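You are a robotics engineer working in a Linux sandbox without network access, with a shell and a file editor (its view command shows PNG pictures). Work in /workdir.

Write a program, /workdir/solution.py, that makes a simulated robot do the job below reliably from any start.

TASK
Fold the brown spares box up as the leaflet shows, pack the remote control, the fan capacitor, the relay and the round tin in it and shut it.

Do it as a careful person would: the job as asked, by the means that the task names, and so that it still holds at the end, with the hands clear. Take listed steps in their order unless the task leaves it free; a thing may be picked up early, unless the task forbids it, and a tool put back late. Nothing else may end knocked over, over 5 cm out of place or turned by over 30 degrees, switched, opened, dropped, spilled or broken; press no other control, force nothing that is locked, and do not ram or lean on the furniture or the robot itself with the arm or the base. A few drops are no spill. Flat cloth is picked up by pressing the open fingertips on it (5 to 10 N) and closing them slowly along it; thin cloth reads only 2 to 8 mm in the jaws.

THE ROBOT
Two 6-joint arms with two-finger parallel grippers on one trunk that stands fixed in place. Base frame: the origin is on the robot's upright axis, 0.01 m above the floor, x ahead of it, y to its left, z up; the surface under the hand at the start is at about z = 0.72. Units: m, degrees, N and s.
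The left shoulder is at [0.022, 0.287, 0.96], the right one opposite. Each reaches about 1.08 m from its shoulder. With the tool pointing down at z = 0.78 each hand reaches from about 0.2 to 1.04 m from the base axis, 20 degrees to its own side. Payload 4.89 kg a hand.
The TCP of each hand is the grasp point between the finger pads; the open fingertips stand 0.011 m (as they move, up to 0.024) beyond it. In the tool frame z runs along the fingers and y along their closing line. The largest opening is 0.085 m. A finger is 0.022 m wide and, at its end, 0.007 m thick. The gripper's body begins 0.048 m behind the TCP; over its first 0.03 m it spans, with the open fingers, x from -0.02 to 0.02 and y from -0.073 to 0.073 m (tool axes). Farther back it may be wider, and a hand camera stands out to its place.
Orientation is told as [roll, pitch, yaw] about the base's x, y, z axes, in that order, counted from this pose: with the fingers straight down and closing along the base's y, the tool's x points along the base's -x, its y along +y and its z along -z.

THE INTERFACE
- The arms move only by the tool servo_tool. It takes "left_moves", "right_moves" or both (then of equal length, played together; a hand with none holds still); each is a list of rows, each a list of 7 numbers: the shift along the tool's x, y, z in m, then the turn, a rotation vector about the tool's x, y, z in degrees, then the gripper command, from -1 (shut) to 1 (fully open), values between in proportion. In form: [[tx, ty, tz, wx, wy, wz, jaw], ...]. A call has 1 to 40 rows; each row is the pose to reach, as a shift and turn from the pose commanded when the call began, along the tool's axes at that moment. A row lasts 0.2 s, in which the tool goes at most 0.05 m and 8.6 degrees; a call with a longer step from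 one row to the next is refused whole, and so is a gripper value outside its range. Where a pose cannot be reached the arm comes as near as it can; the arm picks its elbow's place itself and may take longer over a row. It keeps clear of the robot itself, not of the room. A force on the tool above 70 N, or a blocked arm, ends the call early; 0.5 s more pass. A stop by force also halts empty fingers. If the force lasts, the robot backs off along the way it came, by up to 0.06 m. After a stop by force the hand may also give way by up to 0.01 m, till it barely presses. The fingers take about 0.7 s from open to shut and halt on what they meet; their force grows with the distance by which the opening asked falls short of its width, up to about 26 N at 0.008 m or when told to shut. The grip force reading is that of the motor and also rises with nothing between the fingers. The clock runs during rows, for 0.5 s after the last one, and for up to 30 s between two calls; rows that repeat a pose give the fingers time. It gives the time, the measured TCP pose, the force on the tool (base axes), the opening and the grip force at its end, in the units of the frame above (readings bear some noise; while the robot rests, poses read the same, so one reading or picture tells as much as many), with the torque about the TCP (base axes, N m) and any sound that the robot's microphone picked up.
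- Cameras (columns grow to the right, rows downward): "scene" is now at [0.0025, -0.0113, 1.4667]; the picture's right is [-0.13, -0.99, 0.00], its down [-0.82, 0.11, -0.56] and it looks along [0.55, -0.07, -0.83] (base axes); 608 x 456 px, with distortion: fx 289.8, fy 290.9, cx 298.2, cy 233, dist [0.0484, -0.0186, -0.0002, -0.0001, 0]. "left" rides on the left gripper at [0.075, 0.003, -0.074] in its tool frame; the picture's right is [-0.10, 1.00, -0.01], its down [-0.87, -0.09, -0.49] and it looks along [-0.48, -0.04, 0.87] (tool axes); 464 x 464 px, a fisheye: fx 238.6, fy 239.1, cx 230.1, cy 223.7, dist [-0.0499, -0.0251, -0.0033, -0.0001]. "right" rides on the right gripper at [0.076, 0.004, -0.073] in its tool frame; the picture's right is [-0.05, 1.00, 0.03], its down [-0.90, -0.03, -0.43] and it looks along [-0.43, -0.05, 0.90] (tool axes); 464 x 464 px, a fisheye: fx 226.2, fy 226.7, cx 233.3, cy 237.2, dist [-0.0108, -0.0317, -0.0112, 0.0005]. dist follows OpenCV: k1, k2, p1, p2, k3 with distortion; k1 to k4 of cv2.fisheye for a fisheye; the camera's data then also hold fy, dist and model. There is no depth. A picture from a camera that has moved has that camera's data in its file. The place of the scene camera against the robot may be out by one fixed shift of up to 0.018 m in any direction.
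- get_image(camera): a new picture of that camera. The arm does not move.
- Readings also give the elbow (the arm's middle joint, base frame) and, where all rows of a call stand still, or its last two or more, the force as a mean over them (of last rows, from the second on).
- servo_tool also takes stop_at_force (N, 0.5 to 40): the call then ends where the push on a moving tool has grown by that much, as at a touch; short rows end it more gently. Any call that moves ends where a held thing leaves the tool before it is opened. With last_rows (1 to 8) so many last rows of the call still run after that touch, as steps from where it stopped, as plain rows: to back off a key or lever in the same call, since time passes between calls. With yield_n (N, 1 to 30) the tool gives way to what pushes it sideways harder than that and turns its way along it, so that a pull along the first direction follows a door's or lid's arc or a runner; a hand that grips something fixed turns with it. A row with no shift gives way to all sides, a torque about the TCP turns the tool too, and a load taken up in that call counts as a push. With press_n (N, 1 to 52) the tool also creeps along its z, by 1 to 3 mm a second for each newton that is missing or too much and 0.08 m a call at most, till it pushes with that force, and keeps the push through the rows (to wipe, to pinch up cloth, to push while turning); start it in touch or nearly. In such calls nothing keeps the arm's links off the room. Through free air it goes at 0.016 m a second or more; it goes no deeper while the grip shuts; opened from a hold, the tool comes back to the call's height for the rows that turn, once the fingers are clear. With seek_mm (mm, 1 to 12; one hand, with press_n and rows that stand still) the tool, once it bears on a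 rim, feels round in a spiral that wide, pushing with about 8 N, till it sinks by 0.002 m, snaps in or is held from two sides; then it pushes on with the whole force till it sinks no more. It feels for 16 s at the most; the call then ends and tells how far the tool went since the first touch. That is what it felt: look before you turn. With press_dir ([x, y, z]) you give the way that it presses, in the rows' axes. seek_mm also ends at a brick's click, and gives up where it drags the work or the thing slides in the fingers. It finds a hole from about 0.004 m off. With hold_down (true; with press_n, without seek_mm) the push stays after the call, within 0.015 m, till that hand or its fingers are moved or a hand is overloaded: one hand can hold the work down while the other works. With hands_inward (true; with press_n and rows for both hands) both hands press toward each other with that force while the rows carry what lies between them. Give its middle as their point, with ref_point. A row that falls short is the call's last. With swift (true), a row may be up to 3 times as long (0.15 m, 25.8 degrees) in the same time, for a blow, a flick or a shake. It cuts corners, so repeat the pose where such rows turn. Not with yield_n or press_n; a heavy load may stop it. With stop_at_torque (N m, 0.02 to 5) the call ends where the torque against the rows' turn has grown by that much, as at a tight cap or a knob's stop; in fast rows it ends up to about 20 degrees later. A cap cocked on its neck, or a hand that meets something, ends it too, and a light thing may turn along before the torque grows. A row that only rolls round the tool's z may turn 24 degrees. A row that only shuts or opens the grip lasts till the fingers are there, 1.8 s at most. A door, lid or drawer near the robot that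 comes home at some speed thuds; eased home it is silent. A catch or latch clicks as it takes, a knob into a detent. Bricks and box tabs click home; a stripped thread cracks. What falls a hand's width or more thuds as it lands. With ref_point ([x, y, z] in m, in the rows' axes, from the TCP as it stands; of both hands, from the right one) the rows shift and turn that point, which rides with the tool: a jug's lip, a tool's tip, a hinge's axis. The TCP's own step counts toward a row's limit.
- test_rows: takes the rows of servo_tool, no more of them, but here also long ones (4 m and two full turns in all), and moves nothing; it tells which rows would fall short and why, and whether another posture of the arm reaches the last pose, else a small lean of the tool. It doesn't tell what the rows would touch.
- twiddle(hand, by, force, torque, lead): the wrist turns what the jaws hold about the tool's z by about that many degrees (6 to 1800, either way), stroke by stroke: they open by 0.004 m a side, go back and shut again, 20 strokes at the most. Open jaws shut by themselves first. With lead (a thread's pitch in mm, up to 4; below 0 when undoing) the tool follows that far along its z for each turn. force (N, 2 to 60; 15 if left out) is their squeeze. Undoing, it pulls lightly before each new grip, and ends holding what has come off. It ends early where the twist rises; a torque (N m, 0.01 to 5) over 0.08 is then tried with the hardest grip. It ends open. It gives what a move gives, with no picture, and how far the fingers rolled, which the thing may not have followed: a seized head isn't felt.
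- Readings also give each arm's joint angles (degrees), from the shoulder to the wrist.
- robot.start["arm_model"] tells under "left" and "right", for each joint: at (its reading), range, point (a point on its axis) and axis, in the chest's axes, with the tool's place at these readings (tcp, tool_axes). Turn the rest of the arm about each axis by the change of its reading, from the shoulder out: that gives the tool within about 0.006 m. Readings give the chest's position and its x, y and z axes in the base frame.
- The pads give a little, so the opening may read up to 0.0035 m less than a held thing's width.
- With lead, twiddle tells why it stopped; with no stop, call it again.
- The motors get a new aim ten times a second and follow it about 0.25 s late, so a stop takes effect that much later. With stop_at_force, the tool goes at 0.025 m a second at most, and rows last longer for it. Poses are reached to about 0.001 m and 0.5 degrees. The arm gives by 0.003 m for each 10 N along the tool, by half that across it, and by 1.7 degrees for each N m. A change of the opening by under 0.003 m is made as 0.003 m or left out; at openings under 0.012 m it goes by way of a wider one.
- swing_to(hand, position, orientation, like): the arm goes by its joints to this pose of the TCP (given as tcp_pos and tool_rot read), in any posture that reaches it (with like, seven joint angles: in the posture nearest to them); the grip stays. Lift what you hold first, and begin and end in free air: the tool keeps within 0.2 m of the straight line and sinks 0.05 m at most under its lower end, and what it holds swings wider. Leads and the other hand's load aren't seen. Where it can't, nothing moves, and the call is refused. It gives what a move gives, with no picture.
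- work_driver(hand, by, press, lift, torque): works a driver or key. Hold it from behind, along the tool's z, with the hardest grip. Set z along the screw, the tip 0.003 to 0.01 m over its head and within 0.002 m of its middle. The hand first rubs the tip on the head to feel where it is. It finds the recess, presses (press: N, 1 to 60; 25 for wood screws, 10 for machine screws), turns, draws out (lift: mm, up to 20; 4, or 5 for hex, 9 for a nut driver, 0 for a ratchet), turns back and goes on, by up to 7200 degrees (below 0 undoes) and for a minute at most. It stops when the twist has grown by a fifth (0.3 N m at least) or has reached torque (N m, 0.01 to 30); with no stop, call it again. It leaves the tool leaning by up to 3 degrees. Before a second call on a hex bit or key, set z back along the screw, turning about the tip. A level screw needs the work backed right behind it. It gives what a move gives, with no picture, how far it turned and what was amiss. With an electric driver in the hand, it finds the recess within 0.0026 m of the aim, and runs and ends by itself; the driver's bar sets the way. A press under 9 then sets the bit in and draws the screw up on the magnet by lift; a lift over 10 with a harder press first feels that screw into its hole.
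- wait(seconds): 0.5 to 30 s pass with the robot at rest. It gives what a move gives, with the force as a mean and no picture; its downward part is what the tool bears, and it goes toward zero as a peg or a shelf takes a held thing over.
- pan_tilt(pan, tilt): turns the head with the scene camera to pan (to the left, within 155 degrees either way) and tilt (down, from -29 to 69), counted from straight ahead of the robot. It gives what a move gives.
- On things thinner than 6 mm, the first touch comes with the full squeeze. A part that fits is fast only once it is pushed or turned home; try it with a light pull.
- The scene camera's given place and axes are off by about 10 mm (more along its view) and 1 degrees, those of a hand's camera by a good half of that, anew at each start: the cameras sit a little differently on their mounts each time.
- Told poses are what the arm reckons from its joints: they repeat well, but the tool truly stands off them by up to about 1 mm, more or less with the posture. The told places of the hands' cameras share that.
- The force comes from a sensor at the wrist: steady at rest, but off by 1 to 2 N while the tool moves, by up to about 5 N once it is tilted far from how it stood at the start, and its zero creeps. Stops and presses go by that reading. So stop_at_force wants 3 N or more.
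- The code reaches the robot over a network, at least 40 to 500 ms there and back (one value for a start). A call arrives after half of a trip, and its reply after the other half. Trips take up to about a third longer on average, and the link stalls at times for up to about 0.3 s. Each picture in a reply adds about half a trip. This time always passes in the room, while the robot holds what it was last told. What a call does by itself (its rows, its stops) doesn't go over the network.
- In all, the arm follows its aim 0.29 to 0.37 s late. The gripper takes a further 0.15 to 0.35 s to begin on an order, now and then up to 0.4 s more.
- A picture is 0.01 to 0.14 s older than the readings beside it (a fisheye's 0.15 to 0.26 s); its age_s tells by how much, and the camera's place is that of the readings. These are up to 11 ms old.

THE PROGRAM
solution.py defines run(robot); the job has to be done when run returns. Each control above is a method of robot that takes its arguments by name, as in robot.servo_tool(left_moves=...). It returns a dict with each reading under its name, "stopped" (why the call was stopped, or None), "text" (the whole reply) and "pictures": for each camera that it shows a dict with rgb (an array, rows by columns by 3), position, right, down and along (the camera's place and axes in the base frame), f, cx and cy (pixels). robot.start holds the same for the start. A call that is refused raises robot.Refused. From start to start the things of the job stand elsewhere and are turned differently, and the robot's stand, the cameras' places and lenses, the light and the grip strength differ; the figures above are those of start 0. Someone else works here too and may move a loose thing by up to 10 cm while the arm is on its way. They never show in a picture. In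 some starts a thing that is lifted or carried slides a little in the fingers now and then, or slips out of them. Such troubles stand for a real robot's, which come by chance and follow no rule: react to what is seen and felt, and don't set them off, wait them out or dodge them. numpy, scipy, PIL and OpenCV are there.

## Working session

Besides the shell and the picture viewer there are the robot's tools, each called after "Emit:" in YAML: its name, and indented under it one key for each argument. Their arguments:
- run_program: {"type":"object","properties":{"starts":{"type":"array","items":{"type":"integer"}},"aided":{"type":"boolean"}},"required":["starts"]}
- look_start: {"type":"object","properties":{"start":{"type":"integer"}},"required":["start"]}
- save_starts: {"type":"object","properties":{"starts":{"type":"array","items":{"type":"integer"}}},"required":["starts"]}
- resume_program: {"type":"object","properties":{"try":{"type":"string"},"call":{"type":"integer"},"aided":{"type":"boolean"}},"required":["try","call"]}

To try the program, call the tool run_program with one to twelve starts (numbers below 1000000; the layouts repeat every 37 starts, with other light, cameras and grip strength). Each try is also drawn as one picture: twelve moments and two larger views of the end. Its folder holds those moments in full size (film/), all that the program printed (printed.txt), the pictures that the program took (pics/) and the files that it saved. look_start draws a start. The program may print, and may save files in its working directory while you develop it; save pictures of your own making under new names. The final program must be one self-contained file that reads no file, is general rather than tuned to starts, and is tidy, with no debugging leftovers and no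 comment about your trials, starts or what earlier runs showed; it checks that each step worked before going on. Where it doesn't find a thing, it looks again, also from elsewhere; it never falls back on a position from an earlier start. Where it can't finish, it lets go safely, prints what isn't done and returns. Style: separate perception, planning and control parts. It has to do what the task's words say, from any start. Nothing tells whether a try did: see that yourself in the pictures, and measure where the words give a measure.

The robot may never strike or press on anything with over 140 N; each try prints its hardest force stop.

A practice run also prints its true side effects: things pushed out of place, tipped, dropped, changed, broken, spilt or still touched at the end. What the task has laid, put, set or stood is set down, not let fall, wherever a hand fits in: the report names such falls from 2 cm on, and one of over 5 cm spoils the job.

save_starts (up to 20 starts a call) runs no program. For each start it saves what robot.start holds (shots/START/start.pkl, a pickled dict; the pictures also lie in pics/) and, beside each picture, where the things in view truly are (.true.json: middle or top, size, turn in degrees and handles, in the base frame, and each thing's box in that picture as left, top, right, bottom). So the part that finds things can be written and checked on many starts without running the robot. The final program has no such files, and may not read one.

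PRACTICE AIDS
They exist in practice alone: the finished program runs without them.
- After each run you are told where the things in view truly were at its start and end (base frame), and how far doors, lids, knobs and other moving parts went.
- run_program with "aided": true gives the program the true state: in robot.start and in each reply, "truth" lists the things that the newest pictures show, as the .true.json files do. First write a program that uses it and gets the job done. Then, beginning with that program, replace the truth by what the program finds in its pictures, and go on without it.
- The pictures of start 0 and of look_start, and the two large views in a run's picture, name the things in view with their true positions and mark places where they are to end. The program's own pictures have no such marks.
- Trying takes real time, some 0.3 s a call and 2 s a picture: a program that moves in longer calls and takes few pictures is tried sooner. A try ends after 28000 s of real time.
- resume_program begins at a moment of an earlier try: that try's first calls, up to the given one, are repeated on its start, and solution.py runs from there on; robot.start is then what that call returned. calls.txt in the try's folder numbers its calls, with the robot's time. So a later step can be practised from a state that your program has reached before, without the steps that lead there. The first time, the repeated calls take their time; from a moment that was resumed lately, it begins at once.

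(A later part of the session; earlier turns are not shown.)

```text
truly, at the end (base frame, m): brown spares box middle [0.694, 0.153, 0.725], turned -23.0 degrees; remote control middle [0.709, 0.187, 0.735], turned 67.0 degrees; brown spares box inside top [0.694, 0.154, 0.727], turned -23.0 degrees; fan capacitor middle [0.634, 0.152, 0.737], turned 67.0 degrees; relay middle [0.687, 0.13, 0.738], turned 67.0 degrees; round tin middle [0.737, 0.109, 0.736], turned -8.0 degrees; brown spares box right side middle [0.807, 0.105, 0.725], turned to 0.0 degrees (shut 90.0, open 0.0); brown spares box front wall middle [0.655, 0.062, 0.725], turned to 0.0 degrees (shut 90.0, open 0.0); brown spares box right front ear middle [0.769, 0.015, 0.725], turned to 0.0 degrees (shut 90.0, open 0.0); brown spares box wall top middle [0.644, 0.035, 0.725], turned to -0.0 degrees (shut 90.0, open 0.0); brown spares box back wall middle [0.732, 0.243, 0.725], turned to 0.0 degrees (shut 90.0, open 0.0); brown spares box right back ear middle [0.845, 0.195, 0.725], turned to 0.0 degrees (shut 90.0, open 0.0); brown spares box inner wall middle [0.632, 0.008, 0.725], turned to -0.0 degrees (shut 90.0, open 0.0); brown spares box left side middle [0.58, 0.201, 0.725], turned to 0.0 degrees (shut 90.0, open 0.0); brown spares box left front ear middle [0.542, 0.111, 0.725], turned to 0.0 degrees (shut 90.0, open 0.0); brown spares box left back ear middle [0.618, 0.291, 0.725], turned to 0.0 degrees (shut 90.0, open 0.0)
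truly, parts that move: brown spares box left front ear turns from 90 (shut) to 0 (open) degrees: -0 at the start, -0 to -0 on the way, 0 at the end; brown spares box left side turns from 90 (shut) to 0 (open) degrees: -0 at the start, -0 to -0 on the way, 0 at the end; brown spares box left back ear turns from 90 (shut) to 0 (open) degrees: 0 at the start, 0 to 0 on the way, 0 at the end; brown spares box front wall turns from 90 (shut) to 0 (open) degrees: -0 at the start, -0 to -0 on the way, 0 at the end; brown spares box wall top turns from 90 (shut) to 0 (open) degrees: -0 at the start, -0 to -0 on the way, -0 at the end; brown spares box inner wall turns from 90 (shut) to 0 (open) degrees: -0 at the start, -0 to -0 on the way, -0 at the end; brown spares box back wall turns from 90 (shut) to 0 (open) degrees: -0 at the start, -0 to -0 on the way, 0 at the end; brown spares box left lid wing turns from 90 (shut) to 0 (open) degrees: 0 at the start, 0 to 0 on the way, -0 at the end
pack the fan capacitor: the item slipped out of the fingers

start 42: the program ran to its end; ended at 384 s after 243 calls; force stops 0; side effects: none; picture: runs/059_start42/film.png
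truly, at the start (base frame, m): brown spares box middle [0.746, 0.113, 0.722], turned -48.0 degrees; remote control middle [0.403, -0.136, 0.734], turned 129.0 degrees; brown spares box inside top [0.747, 0.114, 0.724], turned -48.0 degrees; fan capacitor middle [0.431, -0.205, 0.735], turned 87.0 degrees; relay middle [0.505, -0.106, 0.736], turned -117.0 degrees; round tin middle [0.479, -0.152, 0.734], turned 23.0 degrees; brown spares box left front ear middle [0.591, 0.139, 0.722], turned to -0.0 degrees (shut 90.0, open 0.0); brown spares box left side middle [0.663, 0.204, 0.722], turned to 0.0 degrees (shut 90.0, open 0.0); brown spares box wall top middle [0.651, 0.027, 0.722], turned to -0.0 degrees (shut 90.0, open 0.0); brown spares box front wall middle [0.673, 0.047, 0.722], turned to -0.0 degrees (shut 90.0, open 0.0); brown spares box inner wall middle [0.629, 0.007, 0.722], turned to 0.0 degrees (shut 90.0, open 0.0); brown spares box left back ear middle [0.736, 0.27, 0.722], turned to 0.0 degrees (shut 90.0, open 0.0); brown spares box back wall middle [0.819, 0.179, 0.722], turned to -0.0 degrees (shut 90.0, open 0.0); brown spares box right front ear middle [0.756, -0.044, 0.722], turned to -0.0 degrees (shut 90.0, open 0.0); brown spares box left lid wing middle [0.815, 0.326, 0.722], turned to 0.0 degrees (shut 90.0, open 0.0); blue picking tray middle [0.438, -0.141, 0.727], turned 158.0 degrees
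truly, at the end (base frame, m): brown spares box middle [0.746, 0.113, 0.722], turned -48.0 degrees; remote control middle [0.775, 0.138, 0.733], turned -138.0 degrees; brown spares box inside top [0.747, 0.114, 0.724], turned -48.0 degrees; fan capacitor middle [0.693, 0.139, 0.734], turned 42.0 degrees; relay middle [0.505, -0.106, 0.736], turned -117.0 degrees; round tin middle [0.478, -0.153, 0.734], turned 22.0 degrees; blue picking tray middle [0.438, -0.141, 0.727], turned 158.0 degrees; brown spares box inner wall middle [0.629, 0.007, 0.722], turned to -0.0 degrees (shut 90.0, open 0.0); brown spares box wall top middle [0.651, 0.027, 0.722], turned to -0.0 degrees (shut 90.0, open 0.0); brown spares box front wall middle [0.673, 0.047, 0.722], turned to 0.0 degrees (shut 90.0, open 0.0); brown spares box right front ear middle [0.756, -0.044, 0.722], turned to -0.0 degrees (shut 90.0, open 0.0); brown spares box left front ear middle [0.591, 0.139, 0.722], turned to 0.0 degrees (shut 90.0, open 0.0); brown spares box lid flap middle [0.954, 0.301, 0.722], turned to -0.0 degrees (shut 90.0, open 0.0); brown spares box left lid wing middle [0.815, 0.326, 0.722], turned to 0.0 degrees (shut 90.0, open 0.0); brown spares box lid middle [0.888, 0.241, 0.722], turned to -0.0 degrees (shut 90.0, open 0.0); brown spares box right side middle [0.829, 0.022, 0.722], turned to 0.0 degrees (shut 90.0, open 0.0)
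truly, parts that move: brown spares box left front ear turns from 90 (shut) to 0 (open) degrees: -0 at the start, -0 to -0 on the way, 0 at the end; brown spares box left side turns from 90 (shut) to 0 (open) degrees: 0 at the start, 0 to 0 on the way, 0 at the end; brown spares box wall top turns from 90 (shut) to 0 (open) degrees: -0 at the start, -0 to -0 on the way, -0 at the end; brown spares box front wall turns from 90 (shut) to 0 (open) degrees: -0 at the start, -0 to -0 on the way, 0 at the end; brown spares box inner wall turns from 90 (shut) to 0 (open) degrees: 0 at the start, 0 to 0 on the way, -0 at the end; brown spares box left back ear turns from 90 (shut) to 0 (open) degrees: 0 at the start, 0 to 0 on the way, 0 at the end; brown spares box back wall turns from 90 (shut) to 0 (open) degrees: -0 at the start, -0 to -0 on the way, 0 at the end; brown spares box right front ear turns from 90 (shut) to 0 (open) degrees: -0 at the start, -0 to -0 on the way, -0 at the end
pack the relay: a finger met something
pack the relay: a finger met something
pack the relay: a finger met something
pack the round tin: a finger met something
pack the round tin: a finger met something
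pack the round tin: a finger met something

start 55: the program ran to its end; ended at 341 s after 235 calls; force stops 0; side effects: none; picture: runs/059_start55/film.png
truly, at the start (base frame, m): brown spares box middle [0.371, 0.468, 0.733], turned -19.0 degrees; remote control middle [0.437, 0.073, 0.744], turned 128.0 degrees; brown spares box inside top [0.372, 0.47, 0.735], turned -19.0 degrees; fan capacitor middle [0.436, 0.168, 0.746], turned -117.0 degrees; relay middle [0.38, 0.129, 0.747], turned 130.0 degrees; round tin middle [0.329, 0.095, 0.745], turned -54.0 degrees; blue picking tray middle [0.418, 0.115, 0.738], turned -41.0 degrees; brown spares box back wall middle [0.403, 0.561, 0.733], turned to -0.0 degrees (shut 90.0, open 0.0); brown spares box right back ear middle [0.519, 0.52, 0.733], turned to 0.0 degrees (shut 90.0, open 0.0); brown spares box right side middle [0.488, 0.428, 0.733], turned to 0.0 degrees (shut 90.0, open 0.0); brown spares box lid middle [0.434, 0.649, 0.733], turned to 0.0 degrees (shut 90.0, open 0.0); brown spares box right lid wing middle [0.541, 0.615, 0.733], turned to 0.0 degrees (shut 90.0, open 0.0); brown spares box left back ear middle [0.287, 0.6, 0.733], turned to 0.0 degrees (shut 90.0, open 0.0); brown spares box front wall middle [0.339, 0.375, 0.733], turned to -0.0 degrees (shut 90.0, open 0.0); brown spares box left side middle [0.255, 0.508, 0.733], turned to 0.0 degrees (shut 90.0, open 0.0); brown spares box right front ear middle [0.456, 0.336, 0.733], turned to -0.0 degrees (shut 90.0, open 0.0)
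truly, at the end (base frame, m): brown spares box middle [0.371, 0.468, 0.733], turned -19.0 degrees; remote control middle [0.385, 0.503, 0.743], turned -109.0 degrees; brown spares box inside top [0.372, 0.47, 0.735], turned -19.0 degrees; fan capacitor middle [0.436, 0.168, 0.746], turned -117.0 degrees; relay middle [0.38, 0.129, 0.747], turned 130.0 degrees; round tin middle [0.329, 0.095, 0.745], turned -54.0 degrees; blue picking tray middle [0.418, 0.115, 0.738], turned -41.0 degrees; brown spares box inner wall middle [0.32, 0.319, 0.733], turned to 0.0 degrees (shut 90.0, open 0.0); brown spares box lid flap middle [0.463, 0.732, 0.733], turned to 0.0 degrees (shut 90.0, open 0.0); brown spares box wall top middle [0.329, 0.347, 0.733], turned to 0.0 degrees (shut 90.0, open 0.0); brown spares box right front ear middle [0.456, 0.336, 0.733], turned to 0.0 degrees (shut 90.0, open 0.0); brown spares box left lid wing middle [0.329, 0.688, 0.733], turned to 0.0 degrees (shut 90.0, open 0.0); brown spares box front wall middle [0.339, 0.375, 0.733], turned to 0.0 degrees (shut 90.0, open 0.0); brown spares box lid middle [0.434, 0.649, 0.733], turned to -0.0 degrees (shut 90.0, open 0.0); washing basket middle [0.598, 1.054, 0.777], turned 3.0 degrees; brown spares box right lid wing middle [0.541, 0.615, 0.733], turned to 0.0 degrees (shut 90.0, open 0.0)
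truly, parts that move: brown spares box back wall turns from 90 (shut) to 0 (open) degrees: -0 at the start, -0 to -0 on the way, 0 at the end; brown spares box right back ear turns from 90 (shut) to 0 (open) degrees: 0 at the start, 0 to 0 on the way, 0 at the end; brown spares box right side turns from 90 (shut) to 0 (open) degrees: 0 at the start, 0 to 0 on the way, 0 at the end; brown spares box lid turns from 90 (shut) to 0 (open) degrees: 0 at the start, 0 to 0 on the way, -0 at the end; brown spares box right lid wing turns from 90 (shut) to 0 (open) degrees: 0 at the start, 0 to 0 on the way, 0 at the end; brown spares box left back ear turns from 90 (shut) to 0 (open) degrees: 0 at the start, 0 to 0 on the way, 0 at the end; brown spares box front wall turns from 90 (shut) to 0 (open) degrees: -0 at the start, -0 to -0 on the way, 0 at the end; brown spares box left side turns from 90 (shut) to 0 (open) degrees: 0 at the start, 0 to 0 on the way, 0 at the end
pack the fan capacitor: no hand reaches both the item and the box
pack the fan capacitor: no hand reaches both the item and the box
pack the fan capacitor: no hand reaches both the item and the box
pack the relay: no hand reaches both the item and the box
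pack the relay: no hand reaches both the item and the box
pack the relay: no hand reaches both the item and the box
pack the round tin: no hand reaches both the item and the box
pack the round tin: no hand reaches both the item and the box
pack the round tin: no hand reaches both the item and the box

start 59: the program ran to its end; ended at 227 s after 130 calls; force stops 0; side effects: none; picture: runs/059_start59/film.png
truly, at the start (base frame, m): brown spares box middle [0.463, 0.501, 0.738], turned -21.0 degrees; remote control middle [0.516, 0.121, 0.749], turned 81.0 degrees; brown spares box inside top [0.463, 0.502, 0.739], turned -21.0 degrees; fan capacitor middle [0.629, 0.17, 0.75], turned 71.0 degrees; relay middle [0.573, 0.186, 0.751], turned 51.0 degrees; round tin middle [0.502, 0.216, 0.75], turned -73.0 degrees; brown spares box left side middle [0.347, 0.545, 0.738], turned to -0.0 degrees (shut 90.0, open 0.0); brown spares box left back ear middle [0.382, 0.636, 0.738], turned to 0.0 degrees (shut 90.0, open 0.0); brown spares box back wall middle [0.498, 0.593, 0.738], turned to -0.0 degrees (shut 90.0, open 0.0); blue picking tray middle [0.547, 0.156, 0.742], turned -111.0 degrees; brown spares box left front ear middle [0.313, 0.454, 0.738], turned to -0.0 degrees (shut 90.0, open 0.0); brown spares box left lid wing middle [0.427, 0.722, 0.738], turned to 0.0 degrees (shut 90.0, open 0.0); brown spares box front wall middle [0.428, 0.409, 0.738], turned to -0.0 degrees (shut 90.0, open 0.0); brown spares box lid middle [0.531, 0.679, 0.738], turned to 0.0 degrees (shut 90.0, open 0.0); brown spares box wall top middle [0.417, 0.381, 0.738], turned to -0.0 degrees (shut 90.0, open 0.0); brown spares box right side middle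 [0.578, 0.457, 0.738], turned to 0.0 degrees (shut 90.0, open 0.0)
truly, at the end (base frame, m): brown spares box middle [0.463, 0.501, 0.738], turned -21.0 degrees; remote control middle [0.476, 0.538, 0.748], turned 69.0 degrees; brown spares box inside top [0.463, 0.502, 0.739], turned -21.0 degrees; fan capacitor middle [0.403, 0.5, 0.749], turned 69.0 degrees; relay middle [0.455, 0.479, 0.75], turned 69.0 degrees; round tin middle [0.506, 0.46, 0.749], turned -36.0 degrees; brown spares box right side middle [0.578, 0.457, 0.738], turned to 0.0 degrees (shut 90.0, open 0.0); brown spares box front wall middle [0.428, 0.409, 0.738], turned to 0.0 degrees (shut 90.0, open 0.0); brown spares box right front ear middle [0.543, 0.366, 0.738], turned to 0.0 degrees (shut 90.0, open 0.0); brown spares box wall top middle [0.417, 0.381, 0.738], turned to -0.0 degrees (shut 90.0, open 0.0); brown spares box back wall middle [0.498, 0.593, 0.738], turned to 0.0 degrees (shut 90.0, open 0.0); brown spares box right back ear middle [0.612, 0.548, 0.738], turned to 0.0 degrees (shut 90.0, open 0.0); brown spares box inner wall middle [0.406, 0.354, 0.738], turned to -0.0 degrees (shut 90.0, open 0.0); brown spares box left side middle [0.347, 0.545, 0.738], turned to 0.0 degrees (shut 90.0, open 0.0); brown spares box left front ear middle [0.313, 0.454, 0.738], turned to 0.0 degrees (shut 90.0, open 0.0); brown spares box left back ear middle [0.382, 0.636, 0.738], turned to 0.0 degrees (shut 90.0, open 0.0)
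truly, parts that move: brown spares box left side turns from 90 (shut) to 0 (open) degrees: -0 at the start, -0 to -0 on the way, 0 at the end; brown spares box left back ear turns from 90 (shut) to 0 (open) degrees: 0 at the start, 0 to 0 on the way, 0 at the end; brown spares box back wall turns from 90 (shut) to 0 (open) degrees: -0 at the start, -0 to -0 on the way, 0 at the end; brown spares box left front ear turns from 90 (shut) to 0 (open) degrees: -0 at the start, -0 to -0 on the way, 0 at the end; brown spares box left lid wing turns from 90 (shut) to 0 (open) degrees: 0 at the start, 0 to 0 on the way, 0 at the end; brown spares box front wall turns from 90 (shut) to 0 (open) degrees: -0 at the start, -0 to -0 on the way, 0 at the end; brown spares box lid turns from 90 (shut) to 0 (open) degrees: 0 at the start, 0 to 0 on the way, -0 at the end; brown spares box wall top turns from 90 (shut) to 0 (open) degrees: -0 at the start, -0 to -0 on the way, -0 at the end

start 61: the program ran to its end; ended at 267 s after 128 calls; force stops 0; side effects: none; picture: runs/059_start61/film.png
truly, at the start (base frame, m): brown spares box middle [0.756, 0.2, 0.739], turned -48.0 degrees; remote control middle [0.555, -0.108, 0.75], turned 156.0 degrees; brown spares box inside top [0.757, 0.201, 0.74], turned -48.0 degrees; fan capacitor middle [0.532, -0.02, 0.751], turned -92.0 degrees; relay middle [0.472, -0.054, 0.751], turned -6.0 degrees; round tin middle [0.478, -0.133, 0.75], turned -175.0 degrees; brown spares box left back ear middle [0.745, 0.356, 0.739], turned to 0.0 degrees (shut 90.0, open 0.0); brown spares box left side middle [0.673, 0.291, 0.739], turned to 0.0 degrees (shut 90.0, open 0.0); brown spares box left front ear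 middle [0.601, 0.225, 0.739], turned to -0.0 degrees (shut 90.0, open 0.0); brown spares box left lid wing middle [0.824, 0.414, 0.739], turned to 0.0 degrees (shut 90.0, open 0.0); blue picking tray middle [0.518, -0.092, 0.743], turned -24.0 degrees; brown spares box back wall middle [0.828, 0.266, 0.739], turned to -0.0 degrees (shut 90.0, open 0.0); box leaflet middle [0.94, -0.099, 0.87], turned -144.0 degrees; brown spares box lid middle [0.897, 0.329, 0.739], turned to 0.0 degrees (shut 90.0, open 0.0); brown spares box front wall middle [0.683, 0.134, 0.739], turned to -0.0 degrees (shut 90.0, open 0.0); brown spares box right front ear middle [0.767, 0.043, 0.739], turned to -0.0 degrees (shut 90.0, open 0.0)
truly, at the end (base frame, m): brown spares box middle [0.756, 0.2, 0.739], turned -48.0 degrees; remote control middle [0.784, 0.225, 0.75], turned -137.0 degrees; brown spares box inside top [0.757, 0.201, 0.74], turned -48.0 degrees; fan capacitor middle [0.702, 0.224, 0.751], turned -137.0 degrees; relay middle [0.739, 0.183, 0.75], turned 43.0 degrees; round tin middle [0.778, 0.143, 0.75], turned -137.0 degrees; brown spares box right side middle [0.839, 0.109, 0.739], turned to 0.0 degrees (shut 90.0, open 0.0); brown spares box front wall middle [0.683, 0.134, 0.739], turned to 0.0 degrees (shut 90.0, open 0.0); brown spares box right front ear middle [0.767, 0.043, 0.739], turned to 0.0 degrees (shut 90.0, open 0.0); brown spares box wall top middle [0.661, 0.113, 0.739], turned to -0.0 degrees (shut 90.0, open 0.0); brown spares box back wall middle [0.828, 0.266, 0.739], turned to 0.0 degrees (shut 90.0, open 0.0); brown spares box right back ear middle [0.911, 0.175, 0.739], turned to 0.0 degrees (shut 90.0, open 0.0); brown spares box inner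 wall middle [0.639, 0.094, 0.739], turned to -0.0 degrees (shut 90.0, open 0.0); brown spares box left side middle [0.673, 0.291, 0.739], turned to 0.0 degrees (shut 90.0, open 0.0); brown spares box left front ear middle [0.601, 0.225, 0.739], turned to 0.0 degrees (shut 90.0, open 0.0); brown spares box left back ear middle [0.745, 0.356, 0.739], turned to 0.0 degrees (shut 90.0, open 0.0)
truly, parts that move: brown spares box left back ear turns from 90 (shut) to 0 (open) degrees: 0 at the start, 0 to 0 on the way, 0 at the end; brown spares box left side turns from 90 (shut) to 0 (open) degrees: 0 at the start, 0 to 0 on the way, 0 at the end; brown spares box left front ear turns from 90 (shut) to 0 (open) degrees: -0 at the start, -0 to -0 on the way, 0 at the end; brown spares box left lid wing turns from 90 (shut) to 0 (open) degrees: 0 at the start, 0 to 0 on the way, 0 at the end; brown spares box back wall turns from 90 (shut) to 0 (open) degrees: -0 at the start, -0 to -0 on the way, 0 at the end; brown spares box lid turns from 90 (shut) to 0 (open) degrees: 0 at the start, 0 to 0 on the way, -0 at the end; brown spares box front wall turns from 90 (shut) to 0 (open) degrees: -0 at the start, -0 to -0 on the way, 0 at the end; brown spares box right front ear turns from 90 (shut) to 0 (open) degrees: -0 at the start, -0 to -0 on the way, 0 at the end
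```

```bash
cd /workdir && for d in runs/059*; do echo $d $(grep -E '^#|CRASH' $d/log.txt) $(grep -m1 END $d/log.txt); done; for s in 31 42; do grep -B4 'PRINT' runs/059_start$s/log.txt | cut -c1-210 | head -6; done; grep -B5 -A5 PRINT runs/059_start35/log.txt | cut -c1-230; grep -E 'capacitor|control|relay|tin' runs/059_start35/log.txt | grep '^  ' | cut -c1-110
```

```text
runs/059_start15 # leaflet (-38.6 0.0 10.7) 179 # tray (4.8 0.3 -1.3 228.9 186.7 178.0 221.0 12.0) END True err(-0.0 1.1 -1.5 -0.4)
runs/059_start19 # leaflet (-43.0 -3.9 7.3) 180 # tray (4.8 3.9 -0.5 185.9 213.9 172.0 204.0 11.0) END True err(0.8 0.0 -1.4 0.2)
runs/059_start20 # tray (2.4 0.3 -0.6 246.4 204.2 184.0 231.0 13.0) END True err(-0.3 -0.6 -0.4 0.0)
runs/059_start21 # leaflet (-88.5 -93.4 -17.9) 146 # tray (2.3 1.5 -0.6 179.0 216.6 176.0 208.0 12.0) END True err(0.7 1.8 -0.4 -0.1)
runs/059_start31 # tray (6.3 -1.8 -0.6 227.4 183.2 175.0 220.0 13.0) END True err(0.1 0.1 -0.4 0.1)
runs/059_start35 # tray (0.4 -3.3 -0.8 244.2 196.3 187.0 231.0 12.0) END True err(0.6 -1.2 -0.6 0.1)
runs/059_start42 # leaflet (-38.5 1.0 8.5) 179 # tray (3.3 -1.3 -0.3 188.5 218.5 183.0 208.0 12.0) END True err(0.1 0.8 -0.2 0.0)
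runs/059_start55 # tray (2.9 1.7 -0.0 234.0 195.5 185.0 223.0 13.0) END True err(0.3 1.3 0.1 -0.2)
runs/059_start59 # tray (2.5 2.2 -0.1 174.0 237.0 169.0 233.0 12.0) END True err(0.1 1.5 -0.3 -0.2)
runs/059_start61 # leaflet (-36.1 1.9 10.8) 179 # tray (2.0 0.6 -0.2 185.5 229.1 178.0 216.0 11.0) END True err(-0.5 0.3 -0.4 -0.0)
  56 R(76.8 -344.7 95.1)w85.2 
 CONFIRM14 remote control:None
  59 R(76.1 -345.9 39.3)w42.4 
  60 R(76.5 -345.4 19.8)w42.4 stop_at_force=4.0 !! stopped in row 4 (right hand): the force on the tool changed by as much as was asked; the commanded pose now lies on the row's line, as far along as the tool g
PRINT pack the remote control: a finger met something
  89 R(0.6 -325.7 94.7)w85.3 
 CONFIRM18 relay:None
  92 R(1.2 -325.6 38.9)w49.1 
  93 R(1.3 -324.6 17.1)w49.1 stop_at_force=4.0 !! stopped in row 4 (right hand): the force on the tool changed by as much as was asked; the commanded pose now lies on the row's line, as far along as the tool go
PRINT pack the relay: a finger met something
--
 CONFIRM18 fan capacitor:None
  91 R(-24.1 -435.8 40.8)w63.2 
  92 R(-24.1 -435.8 15.9)w63.2 stop_at_force=4.0 
  93 R(-24.1 -435.8 13.4)w50.7 
  94 R(-24.6 -435.9 80.8)w39.8 capacitor(-38.7 -440.4 14.2)109/0 !! stopped in row 3 (right hand): the held thing left the tool; the commanded pose is now the measured one
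PRINT pack the fan capacitor: the item slipped out of the fingers
  95 R(-24.6 -435.9 79.2) 
  96 R(58.5 -142.7 140.3)w85.0F(0.3 3.5 -2.3) 
 LOOK19 err(0.4 -1.2 -0.6 0.3) 
  99 R(59.4 -142.3 140.3)w85.0F(-0.1 3.5 -2.4) 
  100 R(-0.1 -317.8 152.3)w85.0 
  62 R(-62.6 -318.3 80.5)w39.4 control(-69.6 -329.9 80.2)153/0 
  63 R(15.0 36.9 80.5)w39.4 control(0.9 37.5 80.2)90/0 
  64 R(15.3 36.0 11.5)w39.4 stop_at_force=4.0 control(1.3 36.6 11.2)90/0 !! stopped in row 20 (right hand): th
  78 R(-13.3 -375.0 80.3)w35.9 relay(-13.3 -374.3 83.2)136/0 
  79 R(2.2 -25.0 80.9)w35.9 relay(1.8 -24.0 84.2)90/1 
  80 R(3.4 -24.1 11.4)w35.9 stop_at_force=4.0 relay(2.8 -23.6 14.2)90/0 !! stopped in row 20 (right hand): the
  94 R(-24.6 -435.9 80.8)w39.8 capacitor(-38.7 -440.4 14.2)109/0 !! stopped in row 3 (right hand): the held th
  122 R(-38.2 -441.6 82.3)w50.7 capacitor(-39.0 -440.8 84.2)109/0 
  123 R(-56.8 -25.0 82.0)w50.7 capacitor(-57.8 -24.1 83.2)90/0 
  124 R(-53.5 -23.9 81.3)w50.7 capacitor(-55.0 -23.0 83.2)90/0 
  125 R(-53.9 -24.1 11.9)w50.7 stop_at_force=4.0 capacitor(-54.6 -23.9 13.2)90/0 !! stopped in row 20 (right h
  139 R(32.5 -307.5 80.9)w37.4 tin(32.7 -307.3 80.2)-7/0 
  140 R(55.0 -24.6 81.0)w37.4 tin(55.2 -24.3 80.2)15/0 
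  141 R(56.7 -24.3 12.5)w37.4 stop_at_force=4.0 tin(57.0 -23.5 12.2)15/0 !! stopped in row 20 (right hand): th
```

```bash
cd /workdir && wc -l src/* && cat src/0_model.py src/2_items.py
```

```text
  360 src/0_model.py
  302 src/1_perception.py
    8 src/2_items.py
  320 src/3_strokes.py
  245 src/4_planner.py
  109 src/5_control.py
  387 src/6_job.py
 1731 total
"""Folds a mailer box from its flat blank, packs four items into it and shuts it.

Lengths are in millimetres, angles in degrees, forces in newtons. The box frame has its origin on
the table under the middle of the base panel, y toward the lid and z up.
"""
import contextlib
import functools
import itertools
import re
from typing import NamedTuple

import cv2
import numpy as np
from scipy.optimize import least_squares
from scipy.spatial.distance import cdist
from scipy.spatial.transform import Rotation

LEFT, RIGHT = HANDS = ("left", "right")
OTHER = {LEFT: RIGHT, RIGHT: LEFT}
SIGN = {LEFT: -1, RIGHT: 1}
X, Y, Z = np.eye(3)


class Failed(Exception):
    """A move or a step did not go as planned."""


class Blocked(Failed):
    """An arm can't get to where it should."""


# ======================================================================================
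# Models: frames, the robot and the box
# ======================================================================================

def turn(axis, degrees):
    """The rotation matrix about a unit axis."""
    return cv2.Rodrigues(np.asarray(axis, float) * np.radians(degrees))[0]


def turn_between(R, other):
    """The rotation vector, in the axes of R, that takes R to the other axes."""
    return Rotation.from_matrix(R.T @ other).as_rotvec(degrees=True)


def swing(direction, other):
    """The shortest rotation vector that takes a direction to the other."""
    return unit(np.cross(direction, other)) * np.degrees(np.arccos(np.clip(direction @ other, -1, 1)))


def sin(degrees):
    return np.sin(np.radians(degrees))


def cos(degrees):
    return np.cos(np.radians(degrees))


def unit(vectors):
    return vectors / (np.linalg.norm(vectors, axis=-1, keepdims=True) + 1e-12)


def steps(start, end, size):
    """Evenly spaced values after start, up to and including end."""
    return np.linspace(start, end, int(np.ceil(abs(end - start) / size)) + 1)[1:]


class Pose(NamedTuple):
    """A hand: the place of its TCP, its axes and its opening."""
    p: np.ndarray
    R: np.ndarray
    w: float

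    def shifted(self, x=0.0, y=0.0, z=0.0):
        return self._replace(p=self.p + (x, y, z))

    def backed(self, distance):
        return self._replace(p=self.p - self.R[:, 2] * distance)

    def jaws(self, opening):
        return self._replace(w=opening)

    @property
    def tip(self):
        return self.p + self.R[:, 2] * finger_length(self.w)


class Frame(NamedTuple):
    """A rigid transform."""
    o: np.ndarray
    R: np.ndarray

    @staticmethod
    def about(point, axis, degrees):
        R = turn(axis, degrees)
        return Frame(point - R @ point, R)

    def __call__(self, thing):
        if isinstance(thing, Pose):
            return Pose(self.o + self.R @ thing.p, self.R @ thing.R, thing.w)
        if isinstance(thing, Frame):
            return Frame(self.o + self.R @ thing.o, self.R @ thing.R)
        return self.o + np.asarray(thing, float) @ self.R.T

    def inverse(self):
        return Frame(-self.R.T @ self.o, self.R.T)


class Block(NamedTuple):
    """A cuboid about the origin of a frame."""
    frame: Frame
    size: np.ndarray

    def grown(self, margin):
        return self._replace(size=self.size + 2 * np.asarray(margin))

    def clearance(self, balls):
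        beyond = abs(self.frame.inverse()(balls[:, :3])) - self.size / 2
        return (np.linalg.norm(np.maximum(beyond, 0), axis=1) + np.minimum(beyond.max(1), 0) - balls[:, 3]).min()


DOWN = np.diag([-1.0, 1.0, -1.0])
SHOULDER = {LEFT: np.array([60.0, 420.0, 960.0]), RIGHT: np.array([60.0, -420.0, 960.0])}
UPPER_ARM, FOREARM, WRIST_OFFSET, WRIST_LINK, TOOL_LENGTH = 425.0, 392.0, 134.0, 100.0, 242.0
FINGER_HALF_WIDTH, FINGER_THICKNESS = 11.0, 7.0
CAMERA_PLACE = np.array([75.0, 0.0, -74.0])
CAMERA_AXIS, CLEAR_SIGHT = unit(np.array([[-0.46, 0.0, 0.89], [-0.3, 0.0, 0.95]]))
MAX_OPENING = 85.0


def axes(yaw=0.0, lean=0.0, toward=0.0):
    """Tool axes: pointing down, yawed, then the wrist leaned toward a compass direction."""
    return turn((-sin(toward), cos(toward), 0), lean) @ turn(Z, yaw) @ DOWN


def finger_length(opening):
    """How far the fingertips stand beyond the TCP."""
    return np.sqrt(57.5 ** 2 - (opening / 2 - 5.5) ** 2) - 33.0


def tip_at(point, R, opening=0.0, spot=(0.0, 0.0)):
    """The pose that puts a spot of the fingertips (tool x, y from their middle) on a point."""
    return Pose(np.asarray(point, float) - R @ (*spot, finger_length(opening)), R, opening)


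def ball_row(start, end, radius, count):
    along = np.arange(count)[:, None] / (count - 1)
    return np.hstack([start + along * np.subtract(end, start), np.full((count, 1), radius)])


def hidden(eye, rays, balls):
    """Which rays from an eye pass through or close by balls, other than those round the eye itself."""
    centres, radii = balls[:, :3] - eye, balls[:, 3] + 7
    distances = np.linalg.norm(centres, axis=1)
    apart = distances > radii + 18
    return (rays @ unit(centres[apart]).T > np.sqrt(1 - (radii / distances)[apart] ** 2)).any(1)


def gap(balls, others):
    return (cdist(balls[:, :3], others[:, :3]) - balls[:, 3:] - others[:, 3]).min()


@functools.lru_cache(maxsize=None)
def hand_balls(opening):
    """Balls (x, y, z, radius; tool frame) along the pads' edges, and round the rest of the hand."""
    tip, y, shut = finger_length(opening), opening / 2, 1 - opening / MAX_OPENING
    pads, links = [], []
    for x in (-1, 1):
        pads += [ball_row((x * 10.5, y + d, tip - 0.5), (x * 10.5, y + d, tip - 37), 0.5, 12) for d in (0.5, 6)]
        links.append(ball_row((x * 13.5, y + 7.7, tip - 44.5), (x * 13.5, 13.2, -77.5), 6, 6))
        links.append(ball_row((x * 7, y + 25.7, tip - 51), (x * 7, 62 - 7 * shut, 24 * shut - 87), 6.5, 5))
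    pads, links = (np.vstack(part + [balls * (1, -1, 1, 1) for balls in part]) for part in (pads, links))
    palm, body = ball_row((0, -20, -68), (0, 20, -68), 20, 3), ball_row((0, 0, -100), (0, 0, -270), 40, 7)
    camera = [(81, -8, -84, 24), (81, 8, -84, 24), (55, 0, -105, 18)]
    return pads, np.vstack([links, palm, body, camera])


def placed(balls, pose):
    return np.hstack([balls[:, :3] @ pose.R.T + pose.p, balls[:, 3:]])


class Arm:
    """An arm's posture for a tool pose in the base frame."""

    def __init__(self, hand, pose):
        side, shoulder, along = -SIGN[hand], SHOULDER[hand], pose.R[:, 2]
        wrist = pose.p - TOOL_LENGTH * along
        self.outward = unit((wrist - shoulder) * (1, 1, 0))
        radius = (wrist - shoulder) @ self.outward
        ahead = turn(Z, side * np.degrees(np.arcsin(min(1, WRIST_OFFSET / radius)))) @ self.outward
        inward = side * np.array([ahead[1], -ahead[0], 0])
        link = unit(side * np.cross(inward, along))
        second = wrist - WRIST_LINK * link
        first = second - WRIST_OFFSET * inward
        span = np.linalg.norm(first - shoulder)
        bend = np.clip((UPPER_ARM ** 2 + span ** 2 - FOREARM ** 2) / (2 * UPPER_ARM * span), -1, 1)
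        rise = np.arctan2((first - shoulder)[2], (first - shoulder) @ ahead) + np.arccos(bend)
        elbow = shoulder + UPPER_ARM * (np.cos(rise) * ahead + np.sin(rise) * Z)
        self.roll = side * np.degrees(np.arctan2(-link @ pose.R[:, 1], -link @ pose.R[:, 0]))
        self.far_slack = UPPER_ARM + FOREARM - span
        self.near_slack = min(span - 200, radius - 275)
        self.pads, hand_rest = (placed(balls, pose) for balls in hand_balls(round(pose.w)))
        self.body = np.vstack([
            hand_rest, ball_row(second - 25 * link, wrist, 42, 4), ball_row(first - 20 * inward, second, 42, 5),
            ball_row(first + 7 * inward, elbow + 7 * inward, 42, 10), ball_row(elbow, elbow + 150 * inward, 62, 3),
            ball_row(elbow + 138 * inward, shoulder + 138 * inward, 86, 8)])
        self.balls = np.vstack([self.pads, self.body])


class Panel(NamedTuple):
    """A panel of the flat blank; a positive angle about its crease folds it inward."""
    parent: str
    crease: tuple
    axis: tuple
    outline: np.ndarray


def outline(corners, x=1, y=1):
    """An outline, mirrored as asked and still counter-clockwise."""
    return np.array(corners, float)[::x * y] * (x, y)


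def strip(half_width, start, end):
    return outline([(-half_width, start), (half_width, start), (half_width, end), (-half_width, end)])


CARD = 3.0
HALF_WIDTH, HALF_DEPTH, WALL = 96.5, 71.5, 53.1
SIDE_END, FRONT_END, LID_START, LID_END, WING_START, INNER_START = 68.1, 182.5, 124.6, 257.9, 92.0, 131.3
TAB_MIDDLE, TAB_HALF_WIDTH = 53.0, 22.0
SIDE = [(HALF_WIDTH, -SIDE_END), (149.7, -SIDE_END), (149.7, SIDE_END), (HALF_WIDTH, SIDE_END)]
EAR = [(98.9, SIDE_END), (148.7, SIDE_END), (148.7, 108), (138.7, 127), (98.9, 127)]
WING = [(WING_START, 130), (110, 134), (120, 143), (130, 160), (136.5, 182), (136.5, 232), (WING_START, 251)]
FLAP = [(-86.5, LID_END), (86.5, LID_END), (74.5, 302), (-74.5, 302)]
PANELS = {
    "base": Panel("", (0, 0), (0, 0), strip(HALF_WIDTH, -HALF_DEPTH, HALF_DEPTH)),
    "left_side": Panel("base", (-HALF_WIDTH, 0), (0, 1), outline(SIDE, -1)),
    "right_side": Panel("base", (HALF_WIDTH, 0), (0, -1), outline(SIDE)),
    "left_front_ear": Panel("left_side", (0, -SIDE_END), (-1, 0), outline(EAR, -1, -1)),
    "right_front_ear": Panel("right_side", (0, -SIDE_END), (-1, 0), outline(EAR, 1, -1)),
    "front_wall": Panel("base", (0, -HALF_DEPTH), (-1, 0), strip(98, -LID_START, -HALF_DEPTH)),
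    "wall_top": Panel("front_wall", (0, -LID_START), (-1, 0), strip(94, -INNER_START, -LID_START)),
    "inner_wall": Panel("wall_top", (0, -INNER_START), (-1, 0), strip(94, -FRONT_END, -INNER_START)),
    "left_back_ear": Panel("left_side", (0, SIDE_END), (1, 0), outline(EAR, -1)),
    "right_back_ear": Panel("right_side", (0, SIDE_END), (1, 0), outline(EAR)),
    "back_wall": Panel("base", (0, HALF_DEPTH), (1, 0), strip(98, HALF_DEPTH, LID_START)),
    "lid": Panel("back_wall", (0, LID_START), (1, 0), strip(WING_START, LID_START, LID_END)),
    "left_wing": Panel("lid", (-WING_START, 0), (0, 1), outline(WING, -1)),
    "right_wing": Panel("lid", (WING_START, 0), (0, -1), outline(WING)),
    "flap": Panel("lid", (0, LID_END), (1, 0), outline(FLAP)),
}


def edge_lines(corners):
    """The lines (a, b, c) of an outline's edges, a x + b y + c > 0 outside, repeated to one count."""
    normals = unit((np.roll(corners, -1, 0) - corners)[:, ::-1] * (1, -1))
    return np.resize(np.c_[normals, -(normals * corners).sum(1)], (len(WING), 3))


def edge_samples():
    """Points along all edges of the flat blank: their panels' numbers, their places and outward directions."""
    rows = []
    for number, (name, panel) in enumerate(PANELS.items()):
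        for start, end, line in zip(panel.outline, np.roll(panel.outline, -1, 0), EDGE_LINES[name]):
            count = int(np.linalg.norm(end - start) / 7)
            rows += [(number, *(start + (end - start) * (i + 0.5) / count), CARD / 2, *line[:2], 0)
                     for i in range(count)]
    rows = np.array(rows)
    rows = rows[(rows[:, 2] > 1 - FRONT_END) | (abs(abs(rows[:, 1]) - TAB_MIDDLE) > TAB_HALF_WIDTH)]
    return rows[:, 0].astype(int), rows[:, 1:4], rows[:, 4:]


EDGE_LINES = {name: edge_lines(panel.outline) for name, panel in PANELS.items()}
EDGE_PANELS, EDGE_POINTS, EDGE_OUTWARD = edge_samples()


def edges_beyond(crease):
    """The numbers of the edge points that turn with a crease."""
    def turns(name):
        return bool(name) and (name == crease or turns(PANELS[name].parent))

    return np.flatnonzero(np.array([turns(name) for name in PANELS])[EDGE_PANELS])


class Box:
    """The box: its place (x, y, z, yaw) in the base frame, the angle of each crease, and whether its tabs are locked."""

    def __init__(self, **state):
        self.state = {**dict.fromkeys(PANELS, 0.0), **state}

    def __getitem__(self, name):
        return self.state[name]

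    def changed(self, **state):
        return Box(**{**self.state, **state})

    @property
    def locked(self):
        return self.state.get("locked", False)

    def frame(self):
        return Frame(np.array([self["x"], self["y"], self["z"]]), turn(Z, self["yaw"]))

    def panel(self, name):
        """The transform from the flat blank to a folded panel, in the box frame."""
        parent, crease, axis, _ = PANELS[name]
        fold = Frame.about(np.array([*crease, CARD / 2]), (*axis, 0), self[name])
        return self.panel(parent)(fold) if parent else fold

    def panel_frames(self):
        """The origins and axes of all panels in the base frame."""
        frames = [self.frame(self.panel(name)) for name in PANELS]
        return np.array([frame.o for frame in frames]), np.array([frame.R for frame in frames])

    def rim(self, offsets=0.0, edges=slice(None)):
        """Edge points in the base frame, offset along the axes of their panels."""
        origins, rotations = (part[EDGE_PANELS[edges]] for part in self.panel_frames)
        return origins + np.einsum("nij,nj->ni", rotations, EDGE_POINTS[edges] + offsets)

    def planes(self):
        """Normals and offsets of the planes round each panel: its edges, then its two faces."""
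        origins, rotations = self.panel_frames
        faces = [(0, 0, 1, -CARD), (0, 0, -1, 0)]
        flat = np.array([np.vstack([np.insert(lines, 2, 0, 1), faces]) for lines in EDGE_LINES.values()])
        normals = flat[..., :3] @ rotations.transpose(0, 2, 1)
        return normals, flat[..., 3] - (normals * origins[:, None]).sum(-1)

    def clearance(self, balls):
        """The least distance from some balls to the card."""
        normals, offsets = self.planes
        outside = np.maximum(normals @ balls[:, :3].T + offsets[..., None], 0)
        return (np.hypot(outside[:, :-2].max(1), outside[:, -2:].max(1)) - balls[:, 3]).min()

    def depth(self, origin, rays):
        """How far each ray goes until it meets the card."""
        normals, offsets = self.planes
        slopes = normals @ rays.T + 1e-9
        crossings = -(normals @ origin + offsets)[..., None] / slopes
        enter = np.where(slopes < 0, crossings, 0).max(1)
        leave = np.where(slopes > 0, crossings, np.inf).min(1)
        return np.where(enter < leave, enter, np.inf).min(0)


class Kind(NamedTuple):
    """What an item is like: its usual size, how far pins stand off along its y, and its place in the box."""
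    size: tuple
    pins: float
    slot: tuple
    round: bool = False


ITEMS = {
    "remote control": Kind((38.5, 117, 18), 0, (0, 38)),
    "fan capacitor": Kind((47.5, 35, 20), 8, (-55, -23)),
    "relay": Kind((34, 29, 21), 8, (2, -23)),
    "round tin": Kind((40, 40, 19), 0, (56, -23), True),
}


def find_items(views, names, tray):
    return {}


def confirm_item(view, name, item):
    return None
```

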